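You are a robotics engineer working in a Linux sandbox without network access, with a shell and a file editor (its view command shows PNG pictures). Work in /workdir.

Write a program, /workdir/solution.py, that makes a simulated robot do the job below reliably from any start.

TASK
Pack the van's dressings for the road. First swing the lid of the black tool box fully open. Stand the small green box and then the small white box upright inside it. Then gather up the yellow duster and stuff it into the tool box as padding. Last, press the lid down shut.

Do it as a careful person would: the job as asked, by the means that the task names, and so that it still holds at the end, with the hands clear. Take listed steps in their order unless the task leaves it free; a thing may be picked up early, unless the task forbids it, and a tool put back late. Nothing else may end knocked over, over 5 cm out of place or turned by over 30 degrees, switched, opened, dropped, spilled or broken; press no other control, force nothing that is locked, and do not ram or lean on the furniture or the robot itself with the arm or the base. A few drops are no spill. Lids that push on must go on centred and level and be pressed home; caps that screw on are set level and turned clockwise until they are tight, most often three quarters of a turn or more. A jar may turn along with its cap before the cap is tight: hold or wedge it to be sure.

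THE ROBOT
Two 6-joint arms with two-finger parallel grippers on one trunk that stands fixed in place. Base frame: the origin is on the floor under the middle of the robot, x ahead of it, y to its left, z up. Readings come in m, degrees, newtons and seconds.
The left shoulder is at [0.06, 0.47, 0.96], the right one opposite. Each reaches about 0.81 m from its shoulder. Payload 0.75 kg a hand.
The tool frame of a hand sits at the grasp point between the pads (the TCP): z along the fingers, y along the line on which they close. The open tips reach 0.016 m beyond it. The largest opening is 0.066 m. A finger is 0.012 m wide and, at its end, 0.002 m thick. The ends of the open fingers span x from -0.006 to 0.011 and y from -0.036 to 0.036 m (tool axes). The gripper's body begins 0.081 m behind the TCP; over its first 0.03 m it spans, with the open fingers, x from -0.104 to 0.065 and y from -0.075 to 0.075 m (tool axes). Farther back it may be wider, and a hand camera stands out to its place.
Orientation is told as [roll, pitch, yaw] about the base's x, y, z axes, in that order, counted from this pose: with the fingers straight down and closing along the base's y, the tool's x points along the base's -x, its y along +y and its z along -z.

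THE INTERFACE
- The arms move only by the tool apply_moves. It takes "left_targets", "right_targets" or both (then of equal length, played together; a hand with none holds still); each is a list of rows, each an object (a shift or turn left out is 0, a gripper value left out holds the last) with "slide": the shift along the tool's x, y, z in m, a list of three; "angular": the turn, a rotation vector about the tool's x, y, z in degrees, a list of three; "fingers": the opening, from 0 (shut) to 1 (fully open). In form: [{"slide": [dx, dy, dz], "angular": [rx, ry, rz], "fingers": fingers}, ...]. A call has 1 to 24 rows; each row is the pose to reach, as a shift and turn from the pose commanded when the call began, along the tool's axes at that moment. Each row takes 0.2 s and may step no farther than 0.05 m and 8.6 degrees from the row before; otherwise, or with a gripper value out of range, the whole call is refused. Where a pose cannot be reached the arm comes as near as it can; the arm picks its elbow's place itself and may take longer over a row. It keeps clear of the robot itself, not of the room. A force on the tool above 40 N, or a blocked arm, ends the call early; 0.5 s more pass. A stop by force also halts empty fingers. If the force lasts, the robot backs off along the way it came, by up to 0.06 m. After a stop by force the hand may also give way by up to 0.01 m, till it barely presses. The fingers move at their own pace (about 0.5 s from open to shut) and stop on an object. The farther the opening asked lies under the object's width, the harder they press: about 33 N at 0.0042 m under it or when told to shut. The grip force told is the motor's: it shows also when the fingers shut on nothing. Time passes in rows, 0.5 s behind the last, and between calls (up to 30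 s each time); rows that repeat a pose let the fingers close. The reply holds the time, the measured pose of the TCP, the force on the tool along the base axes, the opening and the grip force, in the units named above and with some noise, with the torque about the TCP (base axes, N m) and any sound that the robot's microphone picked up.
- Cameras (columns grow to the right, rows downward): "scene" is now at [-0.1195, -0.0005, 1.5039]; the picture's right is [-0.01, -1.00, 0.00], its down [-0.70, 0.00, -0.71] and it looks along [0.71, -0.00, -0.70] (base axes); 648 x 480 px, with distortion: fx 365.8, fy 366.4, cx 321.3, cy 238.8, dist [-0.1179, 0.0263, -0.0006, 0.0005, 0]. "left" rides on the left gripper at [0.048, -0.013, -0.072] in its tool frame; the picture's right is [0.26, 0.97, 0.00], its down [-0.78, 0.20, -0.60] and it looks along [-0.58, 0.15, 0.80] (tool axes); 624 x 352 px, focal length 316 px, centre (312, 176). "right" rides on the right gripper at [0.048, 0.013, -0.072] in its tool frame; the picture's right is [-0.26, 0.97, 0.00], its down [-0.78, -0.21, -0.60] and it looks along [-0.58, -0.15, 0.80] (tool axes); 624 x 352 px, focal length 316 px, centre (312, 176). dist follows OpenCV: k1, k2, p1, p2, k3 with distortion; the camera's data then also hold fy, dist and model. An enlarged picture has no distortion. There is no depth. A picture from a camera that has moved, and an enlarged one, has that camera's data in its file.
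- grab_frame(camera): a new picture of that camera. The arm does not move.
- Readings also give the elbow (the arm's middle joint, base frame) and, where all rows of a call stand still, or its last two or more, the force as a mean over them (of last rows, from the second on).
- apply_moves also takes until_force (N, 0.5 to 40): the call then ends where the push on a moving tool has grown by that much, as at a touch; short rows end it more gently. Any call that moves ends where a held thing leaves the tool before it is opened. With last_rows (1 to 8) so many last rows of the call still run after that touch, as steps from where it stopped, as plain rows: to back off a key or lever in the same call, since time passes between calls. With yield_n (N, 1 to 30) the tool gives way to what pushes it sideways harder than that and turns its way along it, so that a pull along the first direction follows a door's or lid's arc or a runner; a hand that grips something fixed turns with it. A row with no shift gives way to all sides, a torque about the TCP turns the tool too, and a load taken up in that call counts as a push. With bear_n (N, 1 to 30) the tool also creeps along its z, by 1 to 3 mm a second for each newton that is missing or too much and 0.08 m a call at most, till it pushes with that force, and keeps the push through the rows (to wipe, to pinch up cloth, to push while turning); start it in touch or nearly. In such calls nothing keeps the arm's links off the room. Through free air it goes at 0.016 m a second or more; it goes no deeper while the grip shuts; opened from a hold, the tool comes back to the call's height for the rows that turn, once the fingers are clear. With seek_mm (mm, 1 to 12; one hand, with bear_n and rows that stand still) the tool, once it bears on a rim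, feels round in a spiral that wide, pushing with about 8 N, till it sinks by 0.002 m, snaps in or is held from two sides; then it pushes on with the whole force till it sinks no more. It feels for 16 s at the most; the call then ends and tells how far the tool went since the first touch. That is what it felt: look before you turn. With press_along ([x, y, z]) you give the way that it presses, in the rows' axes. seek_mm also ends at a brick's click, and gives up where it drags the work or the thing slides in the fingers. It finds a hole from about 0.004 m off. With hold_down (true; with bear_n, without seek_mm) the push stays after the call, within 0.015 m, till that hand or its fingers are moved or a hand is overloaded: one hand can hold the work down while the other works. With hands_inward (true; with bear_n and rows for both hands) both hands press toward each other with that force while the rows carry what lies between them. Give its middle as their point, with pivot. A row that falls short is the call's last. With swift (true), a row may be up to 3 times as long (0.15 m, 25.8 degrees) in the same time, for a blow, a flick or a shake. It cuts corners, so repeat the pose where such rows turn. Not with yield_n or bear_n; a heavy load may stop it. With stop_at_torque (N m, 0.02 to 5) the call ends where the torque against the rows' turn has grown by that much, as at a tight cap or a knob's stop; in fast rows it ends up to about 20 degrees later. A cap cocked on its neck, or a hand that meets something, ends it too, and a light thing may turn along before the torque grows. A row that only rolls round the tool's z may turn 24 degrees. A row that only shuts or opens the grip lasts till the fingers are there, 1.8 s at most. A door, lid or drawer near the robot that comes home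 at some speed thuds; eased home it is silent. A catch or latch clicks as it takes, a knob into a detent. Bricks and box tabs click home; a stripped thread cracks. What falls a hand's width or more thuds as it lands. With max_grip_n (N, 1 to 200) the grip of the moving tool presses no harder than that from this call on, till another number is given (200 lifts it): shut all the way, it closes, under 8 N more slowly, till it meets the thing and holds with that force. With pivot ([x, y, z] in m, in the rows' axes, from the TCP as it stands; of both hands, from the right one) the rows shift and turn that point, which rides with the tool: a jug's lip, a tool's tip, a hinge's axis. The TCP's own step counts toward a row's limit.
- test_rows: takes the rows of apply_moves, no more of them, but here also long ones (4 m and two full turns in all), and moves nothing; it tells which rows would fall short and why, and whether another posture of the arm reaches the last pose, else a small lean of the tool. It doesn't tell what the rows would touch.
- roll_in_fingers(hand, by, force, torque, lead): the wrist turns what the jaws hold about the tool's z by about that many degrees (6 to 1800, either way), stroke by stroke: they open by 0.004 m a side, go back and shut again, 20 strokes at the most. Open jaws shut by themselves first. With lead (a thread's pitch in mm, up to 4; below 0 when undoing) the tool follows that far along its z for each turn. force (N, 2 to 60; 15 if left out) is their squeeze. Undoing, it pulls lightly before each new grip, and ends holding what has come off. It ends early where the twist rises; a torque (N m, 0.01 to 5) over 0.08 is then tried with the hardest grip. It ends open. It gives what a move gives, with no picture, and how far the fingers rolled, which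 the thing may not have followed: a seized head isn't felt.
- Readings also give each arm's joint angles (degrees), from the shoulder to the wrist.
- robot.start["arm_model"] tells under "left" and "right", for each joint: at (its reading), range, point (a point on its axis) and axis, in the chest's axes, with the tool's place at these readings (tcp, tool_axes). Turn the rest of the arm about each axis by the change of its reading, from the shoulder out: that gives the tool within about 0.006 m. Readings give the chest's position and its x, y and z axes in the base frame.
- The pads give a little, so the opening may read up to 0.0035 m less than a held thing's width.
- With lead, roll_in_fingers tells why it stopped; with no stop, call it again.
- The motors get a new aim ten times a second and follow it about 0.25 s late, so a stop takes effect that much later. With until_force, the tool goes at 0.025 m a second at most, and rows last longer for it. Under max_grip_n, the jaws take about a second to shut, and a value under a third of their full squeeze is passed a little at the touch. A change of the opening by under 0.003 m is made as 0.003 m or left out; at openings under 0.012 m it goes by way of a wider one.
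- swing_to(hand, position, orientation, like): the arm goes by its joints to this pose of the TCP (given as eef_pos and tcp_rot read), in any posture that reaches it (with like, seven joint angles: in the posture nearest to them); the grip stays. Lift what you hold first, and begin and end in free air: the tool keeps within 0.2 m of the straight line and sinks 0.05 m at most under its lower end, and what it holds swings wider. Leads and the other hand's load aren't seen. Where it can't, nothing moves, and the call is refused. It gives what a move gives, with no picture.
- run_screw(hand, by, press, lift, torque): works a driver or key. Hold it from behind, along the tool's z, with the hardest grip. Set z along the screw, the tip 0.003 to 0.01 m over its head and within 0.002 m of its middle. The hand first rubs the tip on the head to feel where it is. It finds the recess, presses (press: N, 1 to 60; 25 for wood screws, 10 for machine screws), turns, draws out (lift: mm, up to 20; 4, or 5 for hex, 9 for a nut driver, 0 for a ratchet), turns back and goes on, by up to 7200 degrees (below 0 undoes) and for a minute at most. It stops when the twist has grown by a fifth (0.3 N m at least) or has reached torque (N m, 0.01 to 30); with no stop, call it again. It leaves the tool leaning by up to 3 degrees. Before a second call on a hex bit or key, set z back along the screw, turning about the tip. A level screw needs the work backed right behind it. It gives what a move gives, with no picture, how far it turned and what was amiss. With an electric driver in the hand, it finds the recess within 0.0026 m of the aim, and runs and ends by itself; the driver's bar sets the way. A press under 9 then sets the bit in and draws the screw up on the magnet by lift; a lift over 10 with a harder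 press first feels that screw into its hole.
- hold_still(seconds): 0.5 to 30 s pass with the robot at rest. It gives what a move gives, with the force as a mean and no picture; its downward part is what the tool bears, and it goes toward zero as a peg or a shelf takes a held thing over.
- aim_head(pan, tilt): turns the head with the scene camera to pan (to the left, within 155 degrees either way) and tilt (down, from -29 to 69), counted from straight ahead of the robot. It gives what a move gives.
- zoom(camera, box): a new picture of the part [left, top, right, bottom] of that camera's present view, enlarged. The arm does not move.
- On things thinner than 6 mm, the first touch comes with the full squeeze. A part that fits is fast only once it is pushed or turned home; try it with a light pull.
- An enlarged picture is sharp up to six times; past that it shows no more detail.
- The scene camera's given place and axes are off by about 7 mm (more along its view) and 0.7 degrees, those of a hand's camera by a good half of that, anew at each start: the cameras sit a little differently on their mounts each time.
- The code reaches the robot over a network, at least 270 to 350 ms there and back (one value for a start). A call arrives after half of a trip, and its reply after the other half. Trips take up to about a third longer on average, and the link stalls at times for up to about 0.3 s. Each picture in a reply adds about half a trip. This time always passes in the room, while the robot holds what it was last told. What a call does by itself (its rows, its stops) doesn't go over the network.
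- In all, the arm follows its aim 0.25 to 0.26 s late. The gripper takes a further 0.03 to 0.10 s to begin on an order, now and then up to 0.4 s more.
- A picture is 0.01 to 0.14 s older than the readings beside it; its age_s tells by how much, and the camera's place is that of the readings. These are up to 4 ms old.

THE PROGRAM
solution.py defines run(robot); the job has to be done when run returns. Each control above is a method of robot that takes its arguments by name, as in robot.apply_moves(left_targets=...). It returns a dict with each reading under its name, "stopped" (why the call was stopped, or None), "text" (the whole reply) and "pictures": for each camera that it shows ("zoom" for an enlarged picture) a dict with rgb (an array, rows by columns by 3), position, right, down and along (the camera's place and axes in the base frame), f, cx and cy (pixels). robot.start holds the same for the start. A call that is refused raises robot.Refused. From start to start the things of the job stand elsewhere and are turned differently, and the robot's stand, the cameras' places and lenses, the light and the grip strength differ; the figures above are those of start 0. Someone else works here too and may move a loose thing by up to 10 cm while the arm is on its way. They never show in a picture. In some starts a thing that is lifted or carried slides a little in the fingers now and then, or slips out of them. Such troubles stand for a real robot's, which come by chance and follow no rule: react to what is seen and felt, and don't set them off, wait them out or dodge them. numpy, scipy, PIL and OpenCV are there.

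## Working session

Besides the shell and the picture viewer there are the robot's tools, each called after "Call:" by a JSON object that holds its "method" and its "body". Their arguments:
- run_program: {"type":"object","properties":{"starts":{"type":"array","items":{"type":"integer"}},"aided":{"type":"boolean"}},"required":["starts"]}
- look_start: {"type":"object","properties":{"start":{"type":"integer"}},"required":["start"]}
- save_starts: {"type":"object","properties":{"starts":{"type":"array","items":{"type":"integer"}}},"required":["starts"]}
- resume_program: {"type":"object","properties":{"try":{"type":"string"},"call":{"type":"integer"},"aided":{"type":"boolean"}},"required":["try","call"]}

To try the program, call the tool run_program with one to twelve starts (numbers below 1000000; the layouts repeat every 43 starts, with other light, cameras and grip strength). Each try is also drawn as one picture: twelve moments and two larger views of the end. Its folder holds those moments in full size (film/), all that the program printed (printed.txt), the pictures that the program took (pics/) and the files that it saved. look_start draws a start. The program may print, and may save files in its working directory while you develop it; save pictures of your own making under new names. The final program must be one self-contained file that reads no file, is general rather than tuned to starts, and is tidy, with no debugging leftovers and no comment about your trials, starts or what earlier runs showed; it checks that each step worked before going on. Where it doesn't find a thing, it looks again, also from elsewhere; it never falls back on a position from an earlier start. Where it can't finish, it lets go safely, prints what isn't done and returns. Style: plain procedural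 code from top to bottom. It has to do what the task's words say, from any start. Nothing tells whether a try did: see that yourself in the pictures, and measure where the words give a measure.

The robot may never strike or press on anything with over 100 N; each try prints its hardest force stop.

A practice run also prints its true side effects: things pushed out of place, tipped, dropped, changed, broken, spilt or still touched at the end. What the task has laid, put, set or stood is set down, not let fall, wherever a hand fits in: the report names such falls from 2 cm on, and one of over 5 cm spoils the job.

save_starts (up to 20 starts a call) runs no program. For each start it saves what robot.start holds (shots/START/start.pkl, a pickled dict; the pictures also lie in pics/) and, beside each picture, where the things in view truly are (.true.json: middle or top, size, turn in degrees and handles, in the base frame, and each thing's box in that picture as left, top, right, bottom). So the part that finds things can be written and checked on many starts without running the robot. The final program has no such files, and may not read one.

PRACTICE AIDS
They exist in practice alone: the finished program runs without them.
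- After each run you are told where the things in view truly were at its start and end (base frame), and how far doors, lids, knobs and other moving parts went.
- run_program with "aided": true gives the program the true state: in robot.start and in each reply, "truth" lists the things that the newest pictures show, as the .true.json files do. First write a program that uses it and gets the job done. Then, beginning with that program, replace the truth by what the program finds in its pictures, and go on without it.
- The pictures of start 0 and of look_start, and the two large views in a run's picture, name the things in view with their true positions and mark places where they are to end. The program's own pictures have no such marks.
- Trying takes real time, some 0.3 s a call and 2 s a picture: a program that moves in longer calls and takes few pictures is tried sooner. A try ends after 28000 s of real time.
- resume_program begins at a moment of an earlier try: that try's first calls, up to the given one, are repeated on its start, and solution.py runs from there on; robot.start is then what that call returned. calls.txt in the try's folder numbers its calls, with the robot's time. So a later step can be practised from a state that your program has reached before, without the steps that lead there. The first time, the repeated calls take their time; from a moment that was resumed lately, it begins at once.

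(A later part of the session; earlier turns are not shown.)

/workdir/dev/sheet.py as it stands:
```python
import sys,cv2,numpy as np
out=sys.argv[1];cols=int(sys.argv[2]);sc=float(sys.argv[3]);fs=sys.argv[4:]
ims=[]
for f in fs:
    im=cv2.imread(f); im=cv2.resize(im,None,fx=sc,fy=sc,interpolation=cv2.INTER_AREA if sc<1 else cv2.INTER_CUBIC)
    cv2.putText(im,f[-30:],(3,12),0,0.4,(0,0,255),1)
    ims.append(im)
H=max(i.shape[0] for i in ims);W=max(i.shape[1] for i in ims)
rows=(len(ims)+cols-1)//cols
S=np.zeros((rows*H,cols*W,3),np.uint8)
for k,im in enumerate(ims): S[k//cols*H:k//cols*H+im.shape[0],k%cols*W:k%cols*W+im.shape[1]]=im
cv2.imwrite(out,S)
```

View /workdir/dev/s1.jpg

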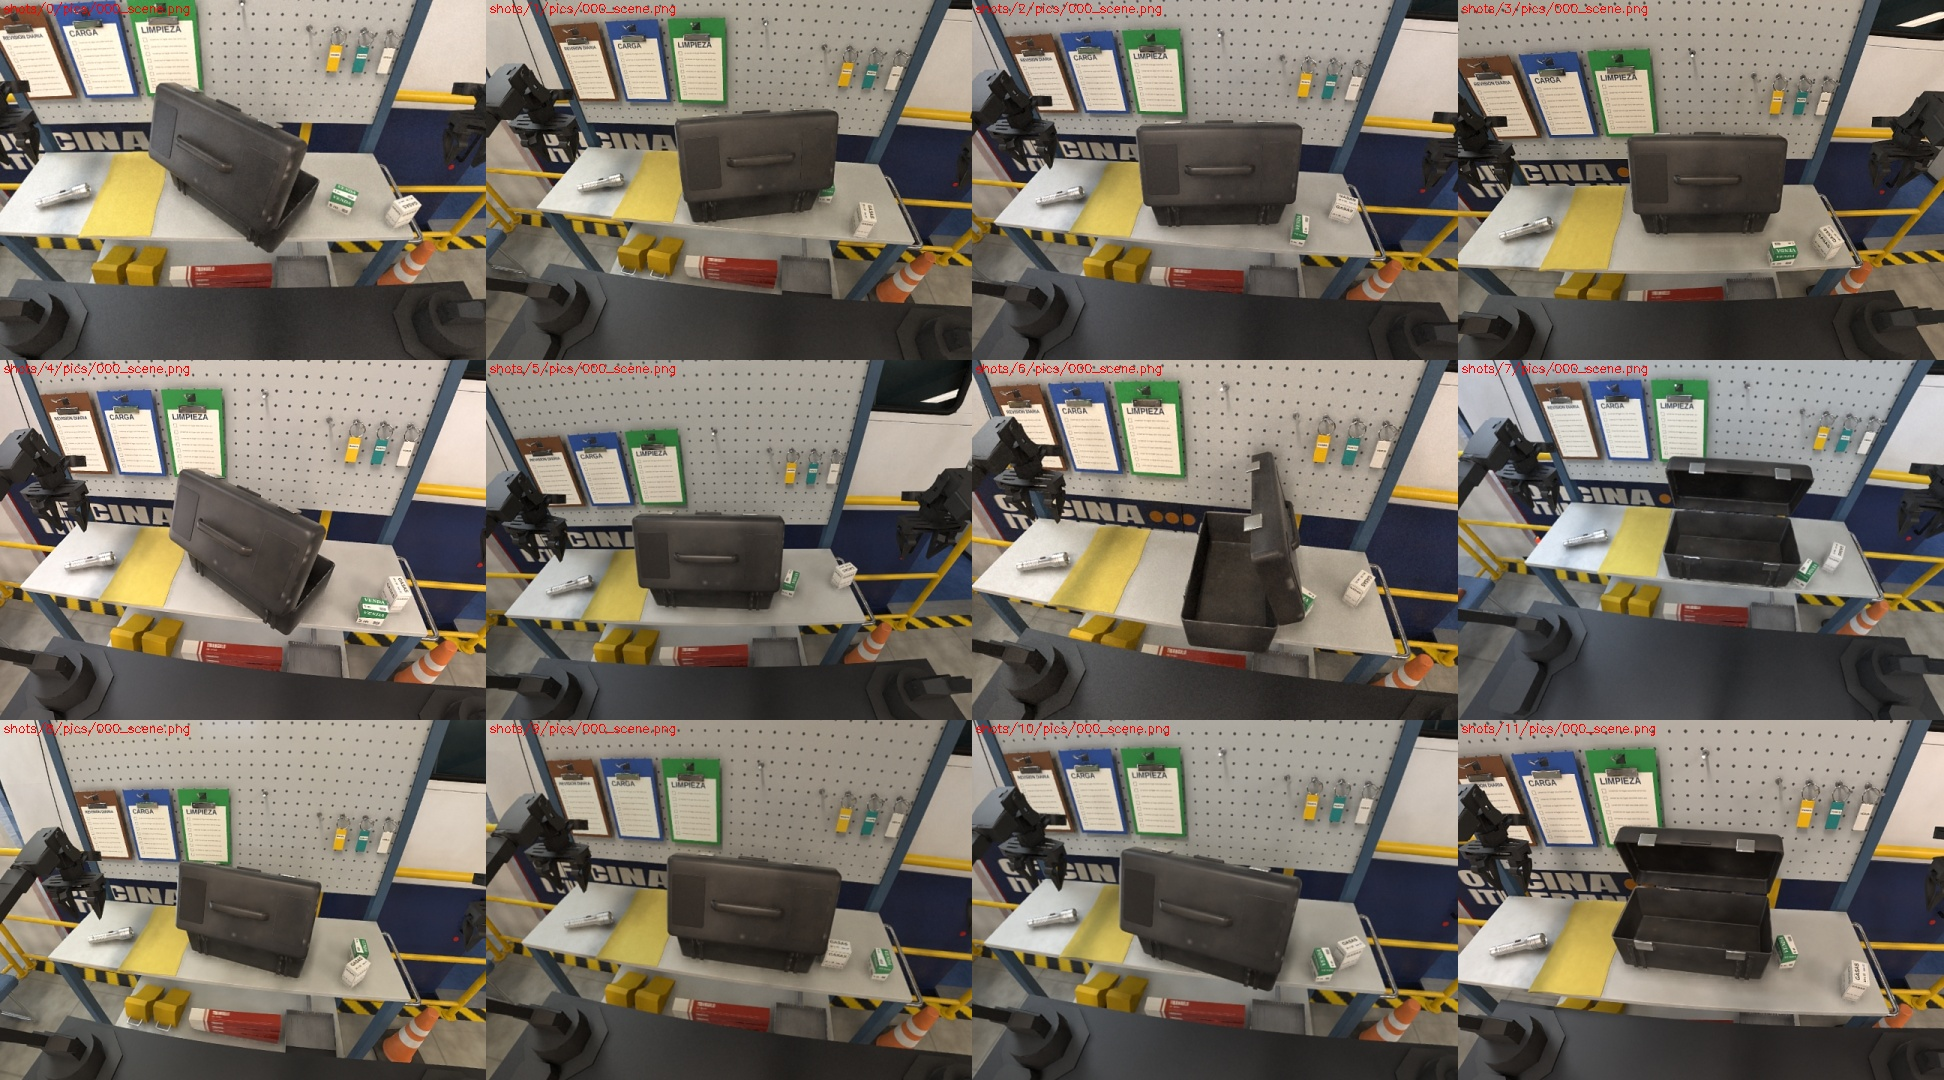

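```bash
cd /workdir; python3 dev/sheet.py dev/s2.jpg 4 0.75 shots/{12,13,14,15,16,17,18,19,20,21,22,23,24,25,26,27}/pics/000_scene.png;python3 dev/sheet.py dev/s3.jpg 4 0.75 shots/{28,29,30,31,32,33,34,35,36,37,38,39,40,41,42}/pics/000_scene.png
```

```text
(no output)
```

View /workdir/dev/s2.jpg

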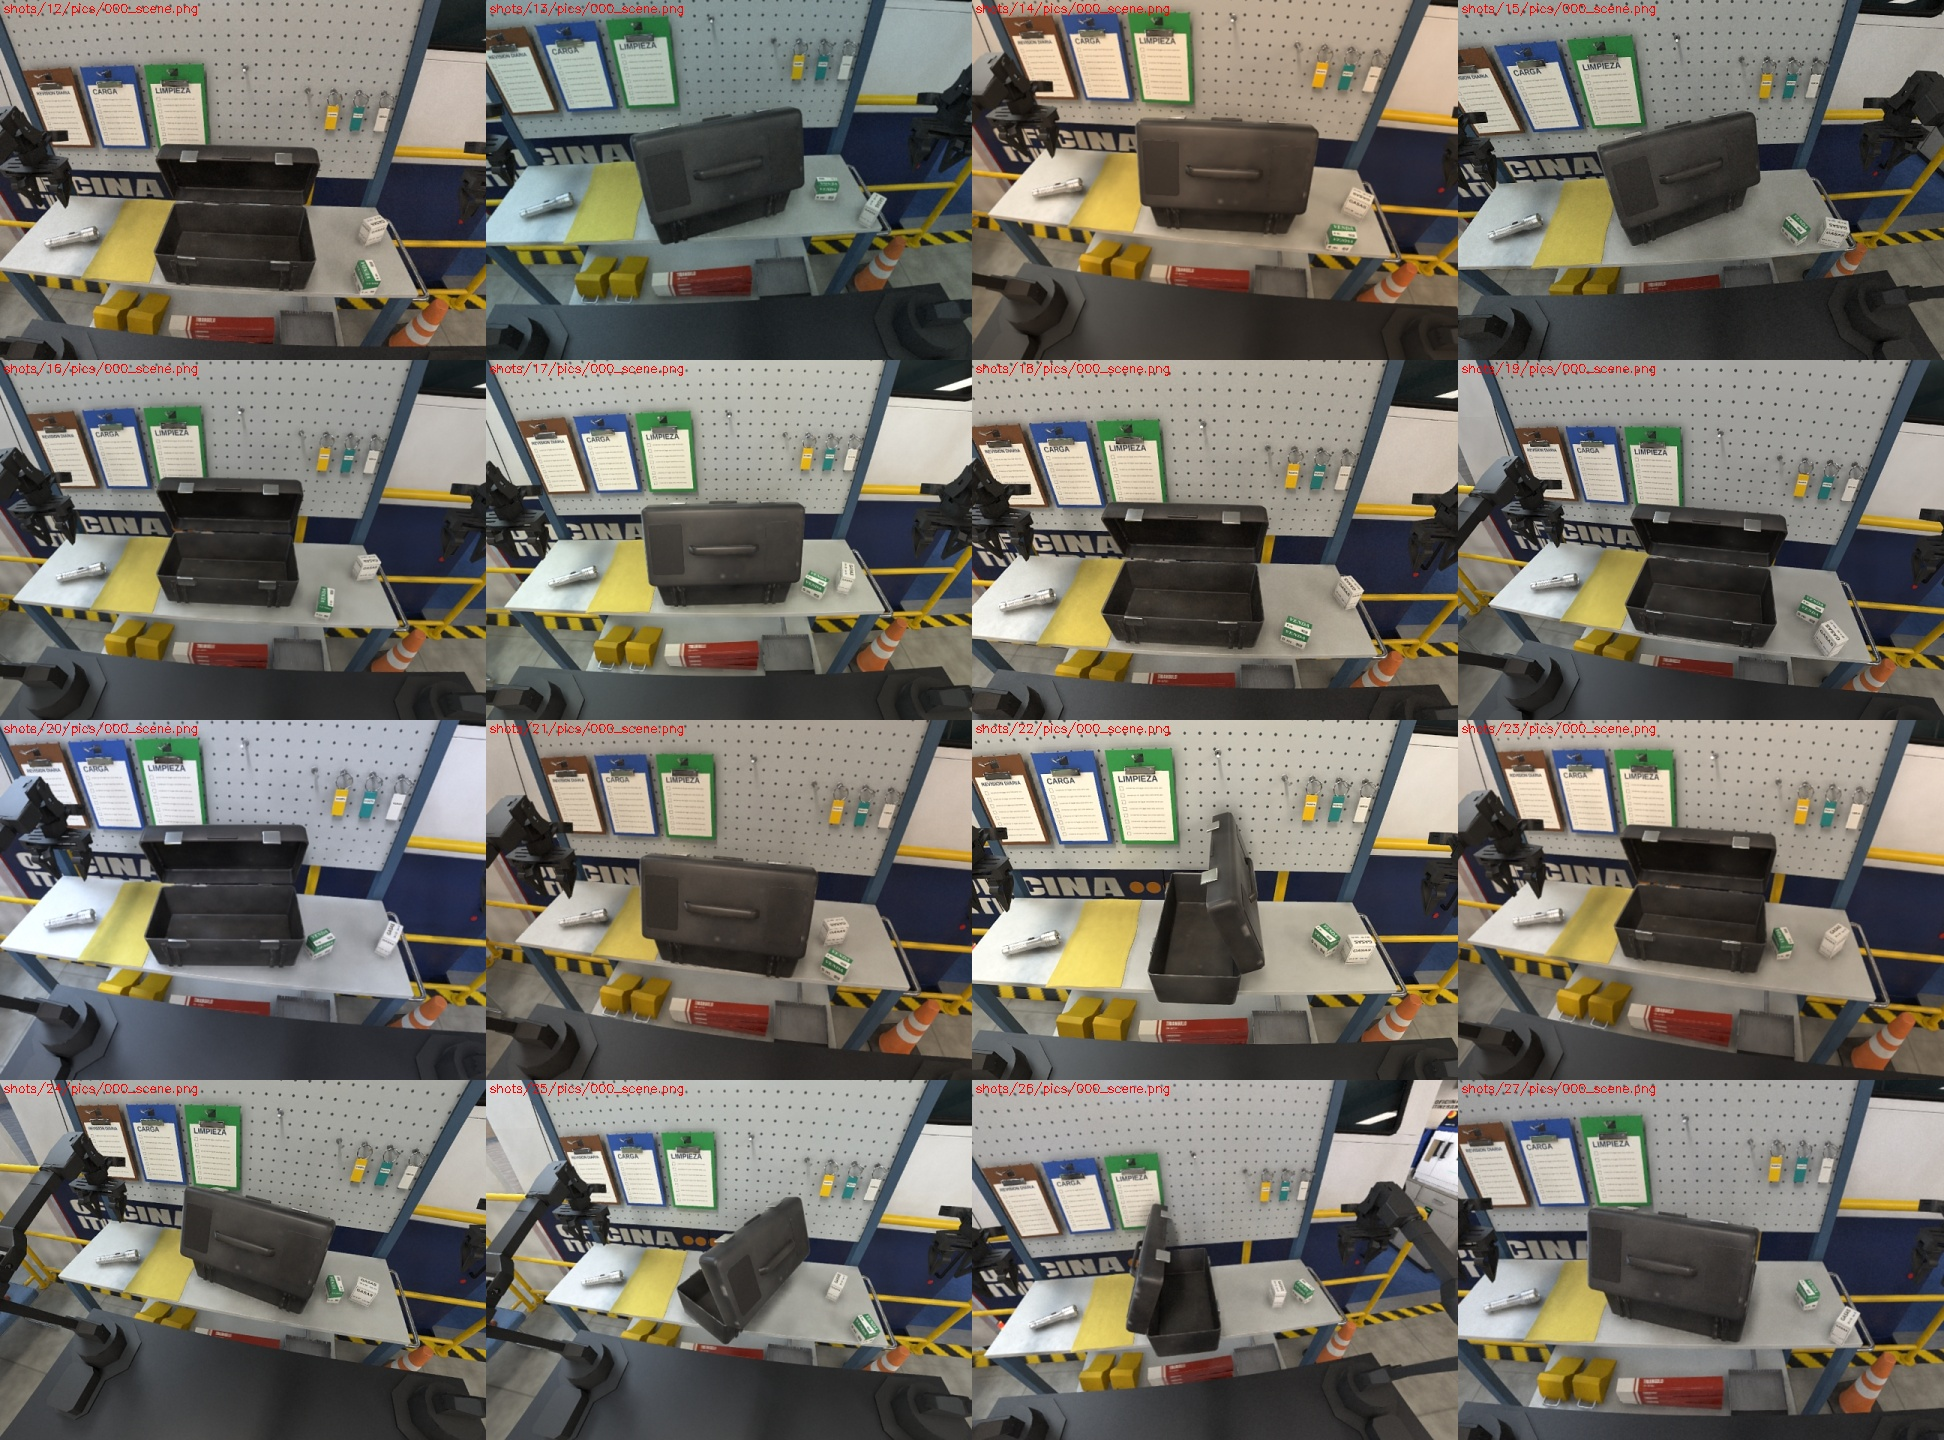

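View /workdir/dev/s3.jpg

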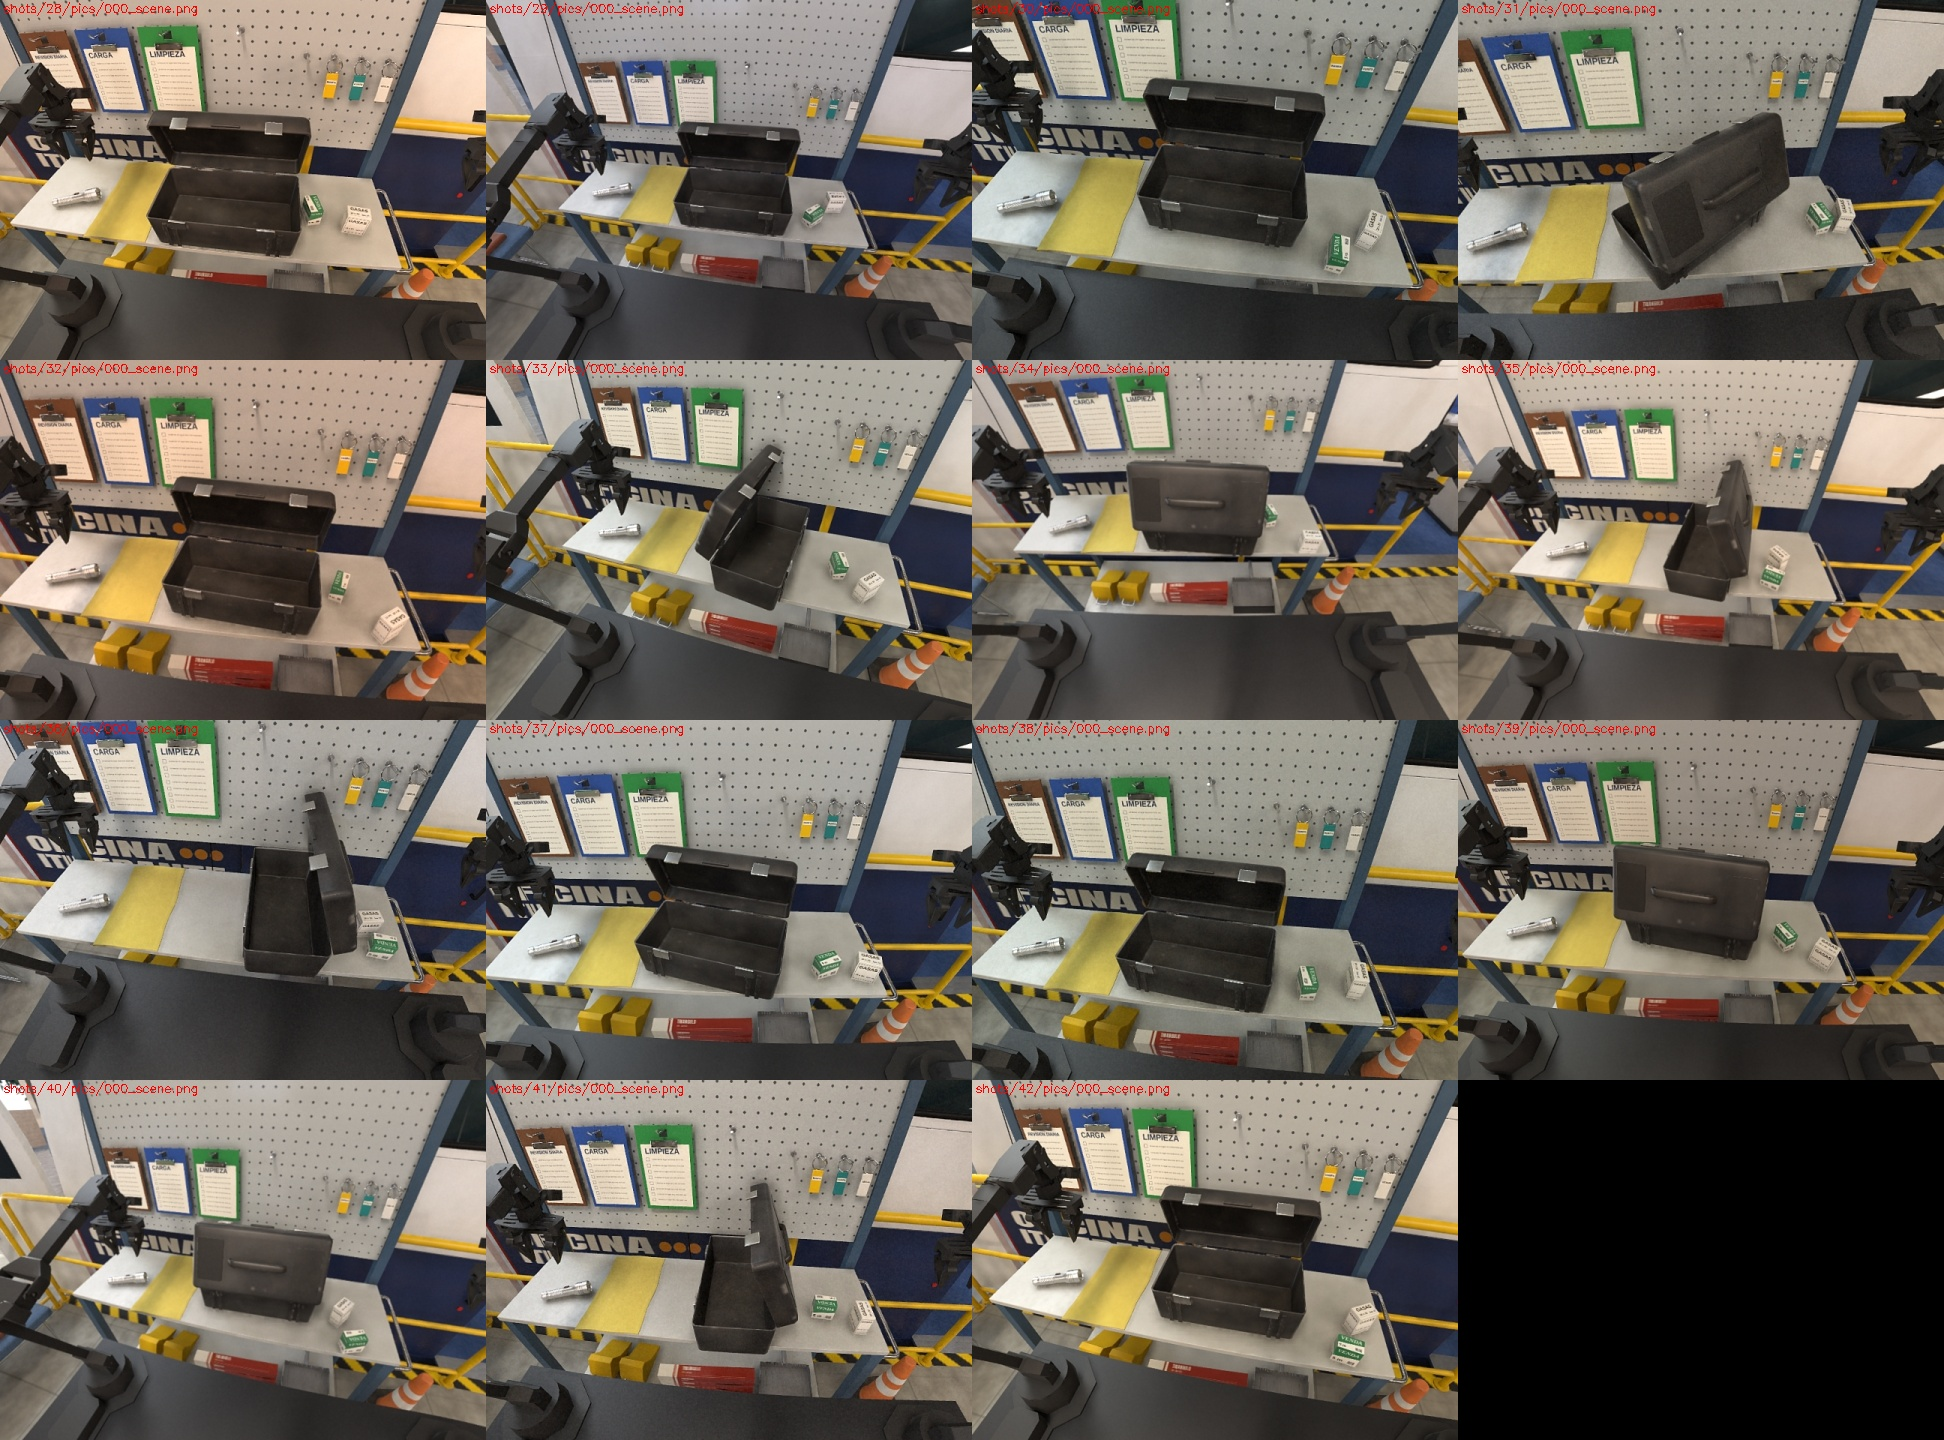

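```bash
cd /workdir; cat > solution.py <<'E'
import numpy as np, pickle, time
def run(robot):
    s=robot.start
    T={t['name']:t for t in s['truth']}
    print(s['truth'])
    b=T['tool box']['box']; l=T['tool box lid']['box']
    box=[min(b[0],l[0])-10,min(b[1],l[1])-10,max(b[2],l[2])+10,max(b[3],l[3])+10]
    t=time.time()
    r=robot.zoom(camera='scene',box=box)
    print(time.time()-t, r['text'], {k:(v if k!='rgb' else v.shape) for k,v in r['pictures']['zoom'].items()})
    r=robot.aim_head(pan=45,tilt=25)
    print(r['text'], r['pictures'].keys())
    r=robot.zoom(camera='scene',box=[200,120,480,360])
    r=robot.apply_moves(right_targets=[{'slide':[0,0,-0.02]}])
    print(r['text'], r['pictures'].keys(), r.keys())
    r=robot.test_rows(right_targets=[{'slide':[-0.5,0.3,0.1]}])
    print(r)
    r=robot.hold_still(seconds=0.5)
    print(r['text'])
E
```

```text
(no output)
```

Call:
{"method": "run_program", "body": {"starts": [30,6,2], "aided": true}}

```text
start 30: the program crashed; ended at 0 s after 0 calls; force stops 0; side effects: none; picture: runs/005_start30/film.png
truly, at the start (base frame, m): tool box lid middle [0.49, 0.025, 1.12], turned to 68.0 degrees (shut 0.0, open 105.0); bandage box middle [0.247, -0.248, 0.912], turned -14.0 degrees; tool box top [0.385, 0.033, 0.884], turned -94.0 degrees; gauze box middle [0.317, -0.344, 0.92], turned -27.0 degrees; van duster middle [0.373, 0.4, 0.881], its own corners [[0.184, 0.496, 0.882], [0.196, 0.294, 0.881], [0.554, 0.31, 0.881], [0.543, 0.512, 0.881]], 100% lying open; tool box middle [0.385, 0.033, 0.941], turned -94.0 degrees; loading list board middle [0.541, 0.45, 1.242], turned -90.0 degrees; gate key middle [0.541, -0.355, 1.25], turned -90.0 degrees; torch middle [0.32, 0.6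, 0.902], turned -70.0 degrees; kiosk key middle [0.541, -0.28, 1.25], turned -90.0 degrees; daily check board middle [0.541, 0.65, 1.242], turned -90.0 degrees; cleaning list board middle [0.541, 0.25, 1.242], turned -90.0 degrees; ramp key middle [0.541, -0.205, 1.25], turned -90.0 degrees
truly, at the end (base frame, m): tool box lid middle [0.49, 0.025, 1.12], turned to 68.0 degrees (shut 0.0, open 105.0); bandage box middle [0.247, -0.248, 0.912], turned -14.0 degrees; tool box top [0.385, 0.033, 0.884], turned -94.0 degrees; gauze box middle [0.317, -0.344, 0.92], turned -27.0 degrees; van duster middle [0.373, 0.4, 0.881], its own corners [[0.184, 0.496, 0.882], [0.196, 0.294, 0.881], [0.554, 0.31, 0.881], [0.543, 0.512, 0.881]], 100% lying open; tool box middle [0.385, 0.033, 0.941], turned -94.0 degrees; loading list board middle [0.541, 0.45, 1.242], turned -90.0 degrees; gate key middle [0.541, -0.355, 1.25], turned -90.0 degrees; torch middle [0.32, 0.6, 0.902], turned -70.0 degrees; kiosk key middle [0.541, -0.28, 1.25], turned -90.0 degrees; daily check board middle [0.541, 0.65, 1.242], turned -90.0 degrees; cleaning list board middle [0.541, 0.25, 1.242], turned -90.0 degrees; ramp key middle [0.541, -0.205, 1.25], turned -90.0 degrees
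truly, parts that move: tool box lid turns from 0 (shut) to 105 (open) degrees: 68 at the start, 68 to 68 on the way, 68 at the end
[{'name': 'tool box lid', 'centre': [0.49, 0.025, 1.12], 'handles': [[0.417, 0.031, 1.204]], 'moves': 'turns', 'axis': [0.07, 1.0, 0.0], 'pivot': [0.491, 0.025, 1.004], 'now': 68.0, 'shut_open': [0.0, 105.0]}, {'name': 'bandage box', 'centre': [0.247, -0.248, 0.912], 'size': [0.066, 0.04, 0.065], 'yaw': -14.0, 'tilt': 0, 'foot_top_z': [0.88, 0.945]}, {'name': 'tool box', 'top': [0.385, 0.033, 0.884], 'size': [0.374, 0.182], 'yaw': -94.0}, {'name': 'gauze box', 'centre': [0.317, -0.344, 0.92], 'size': [0.066, 0.04, 0.08], 'yaw': -27.0, 'tilt': 0, 'foot_top_z': [0.88, 0.96]}, {'name': 'van duster', 'centre': [0.373, 0.4, 0.881], 'corners': [[0.196, 0.294, 0.881], [0.554, 0.31, 0.881], [0.543, 0.512, 0.881], [0.184, 0.496, 0.882]], 'top_z': 0.882, 'own_corners': [[0.184, 0.496, 0.882], [0.196, 0.294, 0.881], [0.554, 0.31, 0.881], [0.543, 0.512, 0.881]], 'lies_open': 1.0}, {'name': 'tool box', 'centre': [0.385, 0.033, 0.941], 'size': [0.4, 0.208, 0.123], 'yaw': -94.0, 'tilt': 0, 'foot_top_z': [0.88, 1.003]}, {'name': 'loading list board', 'centre': [0.541, 0.45, 1.242], 'size': [0.17, 0.01, 0.265], 'yaw': -90.0, 'tilt': 0, 'foot_top_z': [1.109, 1.374]}, {'name': 'gate key', 'centre': [0.541, -0.355, 1.25], 'size': [0.047, 0.008, 0.116], 'yaw': -90.0, 'tilt': 0, 'foot_top_z': [1.192, 1.308]}, {'name': 'torch', 'centre': [0.32, 0.6, 0.902], 'size': [0.167, 0.044, 0.044], 'yaw': -70.0, 'tilt': 0, 'foot_top_z': [0.88, 0.924], 'handles': [[0.311, 0.622, 0.898]]}, {'name': 'kiosk key', 'centre': [0.541, -0.28, 1.25], 'size': [0.047, 0.008, 0.116], 'yaw': -90.0, 'tilt': 0, 'foot_top_z': [1.192, 1.308]}, {'name': 'daily check board', 'centre': [0.541, 0.65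, 1.242], 'size': [0.17, 0.01, 0.265], 'yaw': -90.0, 'tilt': 0, 'foot_top_z': [1.109, 1.374]}, {'name': 'cleaning list board', 'centre': [0.541, 0.25, 1.242], 'size': [0.17, 0.01, 0.265], 'yaw': -90.0, 'tilt': 0, 'foot_top_z': [1.109, 1.374]}, {'name': 'ramp key', 'centre': [0.541, -0.205, 1.25], 'size': [0.047, 0.008, 0.116], 'yaw': -90.0, 'tilt': 0, 'foot_top_z': [1.192, 1.308]}]
Traceback (most recent call last):
  File "solution.py", line 6, in run
    b=T['tool box']['box']; l=T['tool box lid']['box']
      ~~~~~~~~~~~~~^^^^^^^
KeyError: 'box'

start 6: the program crashed; ended at 0 s after 0 calls; force stops 0; side effects: none; picture: runs/005_start6/film.png
truly, at the start (base frame, m): tool box lid middle [0.397, -0.065, 1.12], turned to 68.0 degrees (shut 0.0, open 105.0); bandage box middle [0.348, -0.142, 0.912], turned 53.0 degrees; tool box top [0.391, 0.04, 0.884], turned -177.0 degrees; gauze box middle [0.405, -0.308, 0.92], turned 141.0 degrees; van duster middle [0.423, 0.45, 0.881], its own corners [[0.234, 0.546, 0.882], [0.246, 0.344, 0.881], [0.604, 0.36, 0.881], [0.593, 0.562, 0.881]], 100% lying open; tool box middle [0.391, 0.04, 0.941], turned -177.0 degrees; loading list board middle [0.591, 0.5, 1.242], turned -90.0 degrees; torch middle [0.37, 0.65, 0.902], turned -70.0 degrees; gate key middle [0.591, -0.305, 1.25], turned -90.0 degrees; cleaning list board middle [0.591, 0.3, 1.242], turned -90.0 degrees; daily check board middle [0.591, 0.7, 1.242], turned -90.0 degrees; kiosk key middle [0.591, -0.23, 1.25], turned -90.0 degrees; ramp key middle [0.591, -0.155, 1.25], turned -90.0 degrees
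truly, at the end (base frame, m): tool box lid middle [0.397, -0.065, 1.12], turned to 68.0 degrees (shut 0.0, open 105.0); bandage box middle [0.348, -0.142, 0.912], turned 53.0 degrees; tool box top [0.391, 0.04, 0.884], turned -177.0 degrees; gauze box middle [0.405, -0.308, 0.92], turned 141.0 degrees; van duster middle [0.423, 0.45, 0.881], its own corners [[0.234, 0.546, 0.882], [0.246, 0.344, 0.881], [0.604, 0.36, 0.881], [0.593, 0.562, 0.881]], 100% lying open; tool box middle [0.391, 0.04, 0.941], turned -177.0 degrees; loading list board middle [0.591, 0.5, 1.242], turned -90.0 degrees; torch middle [0.37, 0.65, 0.902], turned -70.0 degrees; gate key middle [0.591, -0.305, 1.25], turned -90.0 degrees; cleaning list board middle [0.591, 0.3, 1.242], turned -90.0 degrees; daily check board middle [0.591, 0.7, 1.242], turned -90.0 degrees; kiosk key middle [0.591, -0.23, 1.25], turned -90.0 degrees; ramp key middle [0.591, -0.155, 1.25], turned -90.0 degrees
truly, parts that move: tool box lid turns from 0 (shut) to 105 (open) degrees: 68 at the start, 68 to 68 on the way, 68 at the end
[{'name': 'tool box lid', 'centre': [0.397, -0.065, 1.12], 'handles': [[0.393, 0.008, 1.204]], 'moves': 'turns', 'axis': [1.0, 0.05, 0.0], 'pivot': [0.397, -0.066, 1.004], 'now': 68.0, 'shut_open': [0.0, 105.0]}, {'name': 'bandage box', 'centre': [0.348, -0.142, 0.912], 'size': [0.066, 0.04, 0.065], 'yaw': 53.0, 'tilt': 0, 'foot_top_z': [0.88, 0.945]}, {'name': 'tool box', 'top': [0.391, 0.04, 0.884], 'size': [0.374, 0.182], 'yaw': -177.0}, {'name': 'gauze box', 'centre': [0.405, -0.308, 0.92], 'size': [0.066, 0.04, 0.08], 'yaw': 141.0, 'tilt': 0, 'foot_top_z': [0.88, 0.96]}, {'name': 'van duster', 'centre': [0.423, 0.45, 0.881], 'corners': [[0.246, 0.344, 0.881], [0.604, 0.36, 0.881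], [0.593, 0.562, 0.881], [0.234, 0.546, 0.882]], 'top_z': 0.882, 'own_corners': [[0.234, 0.546, 0.882], [0.246, 0.344, 0.881], [0.604, 0.36, 0.881], [0.593, 0.562, 0.881]], 'lies_open': 1.0}, {'name': 'tool box', 'centre': [0.391, 0.04, 0.941], 'size': [0.4, 0.208, 0.123], 'yaw': -177.0, 'tilt': 0, 'foot_top_z': [0.88, 1.003]}, {'name': 'loading list board', 'centre': [0.591, 0.5, 1.242], 'size': [0.17, 0.01, 0.265], 'yaw': -90.0, 'tilt': 0, 'foot_top_z': [1.109, 1.374]}, {'name': 'torch', 'centre': [0.37, 0.65, 0.902], 'size': [0.167, 0.044, 0.044], 'yaw': -70.0, 'tilt': 0, 'foot_top_z': [0.88, 0.924], 'handles': [[0.361, 0.672, 0.898]]}, {'name': 'gate key', 'centre': [0.591, -0.305, 1.25], 'size': [0.047, 0.008, 0.116], 'yaw': -90.0, 'tilt': 0, 'foot_top_z': [1.192, 1.308]}, {'name': 'cleaning list board', 'centre': [0.591, 0.3, 1.242], 'size': [0.17, 0.01, 0.265], 'yaw': -90.0, 'tilt': 0, 'foot_top_z': [1.109, 1.374]}, {'name': 'daily check board', 'centre': [0.591, 0.7, 1.242], 'size': [0.17, 0.01, 0.265], 'yaw': -90.0, 'tilt': 0, 'foot_top_z': [1.109, 1.374]}, {'name': 'kiosk key', 'centre': [0.591, -0.23, 1.25], 'size': [0.047, 0.008, 0.116], 'yaw': -90.0, 'tilt': 0, 'foot_top_z': [1.192, 1.308]}, {'name': 'ramp key', 'centre': [0.591, -0.155, 1.25], 'size': [0.047, 0.008, 0.116], 'yaw': -90.0, 'tilt': 0, 'foot_top_z': [1.192, 1.308]}]
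Traceback (most recent call last):
  File "solution.py", line 6, in run
    b=T['tool box']['box']; l=T['tool box lid']['box']
      ~~~~~~~~~~~~~^^^^^^^
KeyError: 'box'

start 2: the program crashed; ended at 0 s after 0 calls; force stops 0; side effects: none; picture: runs/005_start2/film.png
truly, at the start (base frame, m): tool box lid middle [0.36, 0.029, 1.12], turned to 68.0 degrees (shut 0.0, open 105.0); bandage box middle [0.345, -0.209, 0.912], turned -14.0 degrees; gauze box middle [0.435, -0.362, 0.92], turned -110.0 degrees; van duster middle [0.473, 0.4, 0.881], its own corners [[0.284, 0.496, 0.882], [0.296, 0.294, 0.881], [0.654, 0.31, 0.881], [0.643, 0.512, 0.881]], 100% lying open; tool box middle [0.465, 0.041, 0.941], turned 96.0 degrees; torch middle [0.42, 0.6, 0.902], turned -70.0 degrees; loading list board middle [0.641, 0.45, 1.242], turned -90.0 degrees; gate key middle [0.641, -0.355, 1.25], turned -90.0 degrees; daily check board middle [0.641, 0.65, 1.242], turned -90.0 degrees; kiosk key middle [0.641, -0.28, 1.25], turned -90.0 degrees; cleaning list board middle [0.641, 0.25, 1.242], turned -90.0 degrees; ramp key middle [0.641, -0.205, 1.25], turned -90.0 degrees
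truly, at the end (base frame, m): tool box lid middle [0.36, 0.029, 1.12], turned to 68.0 degrees (shut 0.0, open 105.0); bandage box middle [0.345, -0.209, 0.912], turned -14.0 degrees; gauze box middle [0.435, -0.362, 0.92], turned -110.0 degrees; van duster middle [0.473, 0.4, 0.881], its own corners [[0.284, 0.496, 0.882], [0.296, 0.294, 0.881], [0.654, 0.31, 0.881], [0.643, 0.512, 0.881]], 100% lying open; tool box middle [0.465, 0.041, 0.941], turned 96.0 degrees; torch middle [0.42, 0.6, 0.902], turned -70.0 degrees; loading list board middle [0.641, 0.45, 1.242], turned -90.0 degrees; gate key middle [0.641, -0.355, 1.25], turned -90.0 degrees; daily check board middle [0.641, 0.65, 1.242], turned -90.0 degrees; kiosk key middle [0.641, -0.28, 1.25], turned -90.0 degrees; cleaning list board middle [0.641, 0.25, 1.242], turned -90.0 degrees; ramp key middle [0.641, -0.205, 1.25], turned -90.0 degrees
truly, parts that move: tool box lid turns from 0 (shut) to 105 (open) degrees: 68 at the start, 68 to 68 on the way, 68 at the end
[{'name': 'tool box lid', 'centre': [0.36, 0.029, 1.12], 'handles': [[0.433, 0.037, 1.204]], 'moves': 'turns', 'axis': [0.11, -0.99, 0.0], 'pivot': [0.36, 0.029, 1.004], 'now': 68.0, 'shut_open': [0.0, 105.0]}, {'name': 'bandage box', 'centre': [0.345, -0.209, 0.912], 'size': [0.066, 0.04, 0.065], 'yaw': -14.0, 'tilt': 0, 'foot_top_z': [0.88, 0.945]}, {'name': 'gauze box', 'centre': [0.435, -0.362, 0.92], 'size': [0.066, 0.04, 0.08], 'yaw': -110.0, 'tilt': 0, 'foot_top_z': [0.88, 0.96]}, {'name': 'van duster', 'centre': [0.473, 0.4, 0.881], 'corners': [[0.296, 0.294, 0.881], [0.654, 0.31, 0.881], [0.643, 0.512, 0.881], [0.284, 0.496, 0.882]], 'top_z': 0.882, 'own_corners': [[0.284, 0.496, 0.882], [0.296, 0.294, 0.881], [0.654, 0.31, 0.881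], [0.643, 0.512, 0.881]], 'lies_open': 1.0}, {'name': 'tool box', 'centre': [0.465, 0.041, 0.941], 'size': [0.4, 0.208, 0.123], 'yaw': 96.0, 'tilt': 0, 'foot_top_z': [0.88, 1.003]}, {'name': 'torch', 'centre': [0.42, 0.6, 0.902], 'size': [0.167, 0.044, 0.044], 'yaw': -70.0, 'tilt': 0, 'foot_top_z': [0.88, 0.924], 'handles': [[0.411, 0.622, 0.898]]}, {'name': 'loading list board', 'centre': [0.641, 0.45, 1.242], 'size': [0.17, 0.01, 0.265], 'yaw': -90.0, 'tilt': 0, 'foot_top_z': [1.109, 1.374]}, {'name': 'gate key', 'centre': [0.641, -0.355, 1.25], 'size': [0.047, 0.008, 0.116], 'yaw': -90.0, 'tilt': 0, 'foot_top_z': [1.192, 1.308]}, {'name': 'daily check board', 'centre': [0.641, 0.65, 1.242], 'size': [0.17, 0.01, 0.265], 'yaw': -90.0, 'tilt': 0, 'foot_top_z': [1.109, 1.374]}, {'name': 'kiosk key', 'centre': [0.641, -0.28, 1.25], 'size': [0.047, 0.008, 0.116], 'yaw': -90.0, 'tilt': 0, 'foot_top_z': [1.192, 1.308]}, {'name': 'cleaning list board', 'centre': [0.641, 0.25, 1.242], 'size': [0.17, 0.01, 0.265], 'yaw': -90.0, 'tilt': 0, 'foot_top_z': [1.109, 1.374]}, {'name': 'ramp key', 'centre': [0.641, -0.205, 1.25], 'size': [0.047, 0.008, 0.116], 'yaw': -90.0, 'tilt': 0, 'foot_top_z': [1.192, 1.308]}]
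Traceback (most recent call last):
  File "solution.py", line 6, in run
    b=T['tool box']['box']; l=T['tool box lid']['box']
      ~~~~~~~~~~~~~^^^^^^^
KeyError: 'box'
```

```bash
cd /workdir; cat > solution.py <<'E'
import numpy as np, pickle, time
def run(robot):
    s=robot.start
    f=open('log.txt','w')
    T={t['name']:t for t in s['truth']}
    c=s['pictures']['scene']
    p=np.array(T['tool box']['centre'])+[0,0,0.1]-c['position']
    u=c['cx']+c['f']*(p@c['right'])/(p@c['along']); v=c['cy']+c['f']*(p@c['down'])/(p@c['along'])
    box=[int(u-160),int(v-130),int(u+160),int(v+130)]
    t=time.time()
    r=robot.zoom(camera='scene',box=box)
    print(time.time()-t, r['text'], {k:(v if k!='rgb' else v.shape) for k,v in r['pictures']['zoom'].items()},file=f)
    r=robot.aim_head(pan=45,tilt=25)
    print(r['text'], r['pictures'].keys(),file=f)
    r=robot.zoom(camera='scene',box=[200,120,480,360])
    r=robot.apply_moves(right_targets=[{'slide':[0,0,-0.02]}])
    print(r['text'], r['pictures'].keys(), r.keys(),file=f)
    r=robot.test_rows(right_targets=[{'slide':[-0.5,0.3,0.1]}])
    print(r,file=f)
    r=robot.hold_still(seconds=0.5)
    print(r['text'],file=f)
    f.close()
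E
```

```text
(no output)
```

Call:
{"method": "run_program", "body": {"starts": [30,6], "aided": true}}

```text
start 30: the program ran to its end; ended at 5 s after 6 calls; force stops 0; side effects: none; picture: runs/006_start30/film.png
truly, at the start (base frame, m): tool box lid middle [0.49, 0.025, 1.12], turned to 68.0 degrees (shut 0.0, open 105.0); bandage box middle [0.247, -0.248, 0.912], turned -14.0 degrees; tool box top [0.385, 0.033, 0.884], turned -94.0 degrees; gauze box middle [0.317, -0.344, 0.92], turned -27.0 degrees; van duster middle [0.373, 0.4, 0.881], its own corners [[0.184, 0.496, 0.882], [0.196, 0.294, 0.881], [0.554, 0.31, 0.881], [0.543, 0.512, 0.881]], 100% lying open; tool box middle [0.385, 0.033, 0.941], turned -94.0 degrees; loading list board middle [0.541, 0.45, 1.242], turned -90.0 degrees; gate key middle [0.541, -0.355, 1.25], turned -90.0 degrees; torch middle [0.32, 0.6, 0.902], turned -70.0 degrees; kiosk key middle [0.541, -0.28, 1.25], turned -90.0 degrees; daily check board middle [0.541, 0.65, 1.242], turned -90.0 degrees; cleaning list board middle [0.541, 0.25, 1.242], turned -90.0 degrees; ramp key middle [0.541, -0.205, 1.25], turned -90.0 degrees
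truly, at the end (base frame, m): tool box lid middle [0.49, 0.025, 1.12], turned to 68.0 degrees (shut 0.0, open 105.0); gauze box middle [0.317, -0.344, 0.92], turned -27.0 degrees; van duster middle [0.373, 0.4, 0.881], its own corners [[0.184, 0.496, 0.882], [0.196, 0.294, 0.881], [0.554, 0.31, 0.881], [0.543, 0.512, 0.881]], 100% lying open; tool box middle [0.385, 0.033, 0.941], turned -94.0 degrees; loading list board middle [0.541, 0.45, 1.242], turned -90.0 degrees; torch middle [0.32, 0.6, 0.902], turned -70.0 degrees; daily check board middle [0.541, 0.65, 1.242], turned -90.0 degrees; cleaning list board middle [0.541, 0.25, 1.242], turned -90.0 degrees
truly, parts that move: tool box lid turns from 0 (shut) to 105 (open) degrees: 68 at the start, 68 to 68 on the way, 68 at the end

start 6: the program ran to its end; ended at 5 s after 6 calls; force stops 0; side effects: none; picture: runs/006_start6/film.png
truly, at the start (base frame, m): tool box lid middle [0.397, -0.065, 1.12], turned to 68.0 degrees (shut 0.0, open 105.0); bandage box middle [0.348, -0.142, 0.912], turned 53.0 degrees; tool box top [0.391, 0.04, 0.884], turned -177.0 degrees; gauze box middle [0.405, -0.308, 0.92], turned 141.0 degrees; van duster middle [0.423, 0.45, 0.881], its own corners [[0.234, 0.546, 0.882], [0.246, 0.344, 0.881], [0.604, 0.36, 0.881], [0.593, 0.562, 0.881]], 100% lying open; tool box middle [0.391, 0.04, 0.941], turned -177.0 degrees; loading list board middle [0.591, 0.5, 1.242], turned -90.0 degrees; torch middle [0.37, 0.65, 0.902], turned -70.0 degrees; gate key middle [0.591, -0.305, 1.25], turned -90.0 degrees; cleaning list board middle [0.591, 0.3, 1.242], turned -90.0 degrees; daily check board middle [0.591, 0.7, 1.242], turned -90.0 degrees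; kiosk key middle [0.591, -0.23, 1.25], turned -90.0 degrees; ramp key middle [0.591, -0.155, 1.25], turned -90.0 degrees
truly, at the end (base frame, m): tool box lid middle [0.397, -0.065, 1.12], turned to 68.0 degrees (shut 0.0, open 105.0); gauze box middle [0.405, -0.308, 0.92], turned 141.0 degrees; van duster middle [0.423, 0.45, 0.881], its own corners [[0.234, 0.546, 0.882], [0.246, 0.344, 0.881], [0.604, 0.36, 0.881], [0.593, 0.562, 0.881]], 100% lying open; tool box middle [0.391, 0.04, 0.941], turned -177.0 degrees; loading list board middle [0.591, 0.5, 1.242], turned -90.0 degrees; torch middle [0.37, 0.65, 0.902], turned -70.0 degrees; cleaning list board middle [0.591, 0.3, 1.242], turned -90.0 degrees; daily check board middle [0.591, 0.7, 1.242], turned -90.0 degrees
truly, parts that move: tool box lid turns from 0 (shut) to 105 (open) degrees: 68 at the start, 68 to 68 on the way, 68 at the end
```

```bash
cd /workdir; ls runs; ls -R runs/006_start30 | head -40; cat runs/006_start30/log.txt | cut -c1-900; cat runs/006_start30/calls.txt | cut -c1-300
```

```text
002_start1
005_start2
005_start30
005_start6
006_start30
006_start6
runs/006_start30:
calls.txt
film
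film.png
log.txt
pics
printed.txt
solution.py

runs/006_start30/film:
00_0s.png
01_0s.png
02_0s.png
03_5s.png
04_5s.png
05_5s.png
06_5s.png
07_5s.png
08_5s.png
09_5s.png
10_5s.png
11_5s.png

runs/006_start30/pics:
000_left.json
000_left.png
000_right.json
000_right.png
000_scene.json
000_scene.png
001_zoom.json
001_zoom.png
003_zoom.json
003_zoom.png
0.9403274059295654 1.78 times; it has an f, cx and cy of its own {'position': array([-0.1206,  0.0086,  1.5029]), 'right': array([ 0.0995, -0.995 ,  0.    ]), 'down': array([-0.7071, -0.0707, -0.7036]), 'along': array([ 0.7001,  0.07  , -0.7106]), 'f': 684.4, 'cx': 297.8, 'cy': 277.9, 'age_s': 0.053, 'rgb': (481, 648, 3)}
t: 2.1
left_eef_pos: [0.3001, 0.4693, 1.1575]
left_tcp_rot: [0.0, 0.5, 0.1]
left_wrist_force: [-1.0, 0.7, -1.1]
left_moment: [0.05, 0.1, 0.01]
left_grip_width: 0.0659
left_finger_force: 0.0
left_joint angles: [0.1, -19.3, 0.0, 91.0, 0.0, 108.9, 0.1]
left_elbow: [0.0171, 0.47, 1.2631]
right_eef_pos: [0.3001, -0.4704, 1.1579]
right_tcp_rot: [-0.1, 0.4, 0.1]
right_wrist_force: [-1.9, 0.0, -1.4]
right_moment: [-0.04, -0.29, -0.01]
right_grip_width: 0.0659
right_finger_force: 0.0
right_joint angles: [0.0, -19.3, 0.0, 90.9, -0.1, 108.9, -0.2]
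right_elbow: [0.0171, -0.4698, 1.2633]
chest position: [-0.0001, -0.0001, 0.9599]
chest axes: [[1.0, 0.0, 0.0], [0.0, 1.0, 0.0], [0.0, 0.0, 1.0]]
head pan, tilt: [44.9, 25.1] dict_keys([])
t: 3.6
left_eef_pos: [0.3001, 0.4693, 1.1575]
left_tcp_rot: [0.0, 0.5, 0.1]
left_wrist_force: [-1.4, 0.2, -0.8]
left_moment: [0.04, 0.14, 0.0]
left_grip_width: 0.0659
left_finger_force: 0.1
left_joint angles: [0.1, -19.3, 0.0, 91.0, 0.0, 108.9, 0.1]
left_elbow: [0.0171, 0.47, 1.2631]
right_eef_pos: [0.2965, -0.4703, 1.1778]
right_tcp_rot: [-0.1, 0.1, 0.1]
right_wrist_force: [-10.5, 1.8, -10.9]
right_moment: [0.02, -0.24, -0.02]
right_grip_width: 0.0659
right_finger_force: 0.1
right_joint angles: [0.0, -18.8, 0.0, 86.4, -0.1, 112.6, -0.2]
right_elbow: [0.02, -0.4702, 1.263]
right joints allow a turn about the tool's z of: [170.0, -170.0]
chest position: [-0.0001, -0.0001, 0.9599]
chest axes: [[1.0, 0.0, 0.0], [0.0, 1.0, 0.0], [0.0, 0.0, 1.0]]
head pan, tilt: [44.9, 25.1] dict_keys([]) dict_keys(['stopped', 'text', 't', 'left_eef_pos', 'left_tcp_rot', 'left_wrist_force', 'left_moment', 'left_grip_width', 'left_finger_force', 'left_joint angles', 'left_elbow', 'right_eef_pos', 'right_tcp_rot', 'right_wrist_force', 'right_moment', 'right_grip_width', 'right_finger_force', 'right_joint angles', 'right_elbow', "right joints allow a turn about the tool's z of", 'chest position', 'chest axes', 'head pan, tilt', 'truth', 'pictures'])
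{'stopped': None, 'text': 'right hand would fall short: row 1 (row 1: joint 5 at its end (1 is at the shoulder); short by 0.337 m and 0.0 degrees; no clear posture reaches the last pose from here)', 'right hand would fall short': 'row 1 (row 1: joint 5 at its end (1 is at the shoulder); short by 0.337 m and 0.0 degrees; no clear posture reaches the last pose from here)', 'truth': [{'name': 'tool box lid', 'centre': [0.49, 0.025, 1.12], 'handles': [[0.417, 0.031, 1.204]], 'moves': 'turns', 'axis': [0.07, 1.0, 0.0], 'pivot': [0.491, 0.025, 1.004], 'now': 68.0, 'shut_open': [0.0, 105.0]}, {'name': 'bandage box', 'centre': [0.247, -0.248, 0.912], 'size': [0.066, 0.04, 0.065], 'yaw': -14.0, 'tilt': 0, 'foot_top_z': [0.88, 0.945]}, {'name': 'tool box', 'top': [0.385, 0.033, 0.884], 'size': [0.374, 0.182], 'yaw': -94.0}, {'name': 'gauze box', 'centre': [0.317, -0.344, 0.92], 'size': [0.066, 0.0
t: 5.2
left_eef_pos: [0.3001, 0.4693, 1.1575]
left_tcp_rot: [0.0, 0.5, 0.1]
left_wrist_force: [-1.0, -0.6, -0.7]
left_mean force: [-1.48, -0.12, -0.63]
left_moment: [0.02, 0.1, 0.01]
left_grip_width: 0.0659
left_finger_force: 0.1
left_joint angles: [0.1, -19.3, 0.0, 91.0, 0.0, 108.9, 0.1]
left_elbow: [0.0171, 0.47, 1.2631]
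right_eef_pos: [0.2964, -0.4704, 1.1788]
right_tcp_rot: [-0.1, 0.1, 0.1]
right_wrist_force: [-9.0, 2.0, -12.0]
right_mean force: [-9.48, 1.57, -12.15]
right_moment: [0.02, -0.29, -0.05]
right_grip_width: 0.0659
right_finger_force: 0.0
right_joint angles: [0.0, -18.7, 0.0, 86.1, -0.1, 112.7, -0.2]
right_elbow: [0.02, -0.4702, 1.263]
chest position: [-0.0001, -0.0001, 0.9599]
chest axes: [[1.0, 0.0, 0.0], [0.0, 1.0, 0.0], [0.0, 0.0, 1.0]]
head pan, tilt: [44.9, 25.1]
1 0.2 s zoom
2 2.1 s aim_head
3 2.4 s zoom
4 3.6 s apply_moves
5 3.9 s test_rows
6 5.2 s hold_still
```

```bash
cd /workdir; python3 dev/sheet.py dev/a.jpg 2 1.3 runs/006_start30/pics/001_zoom.png runs/006_start6/pics/001_zoom.png runs/006_start30/pics/003_zoom.png runs/006_start6/pics/003_zoom.png
```

```text
(no output)
```

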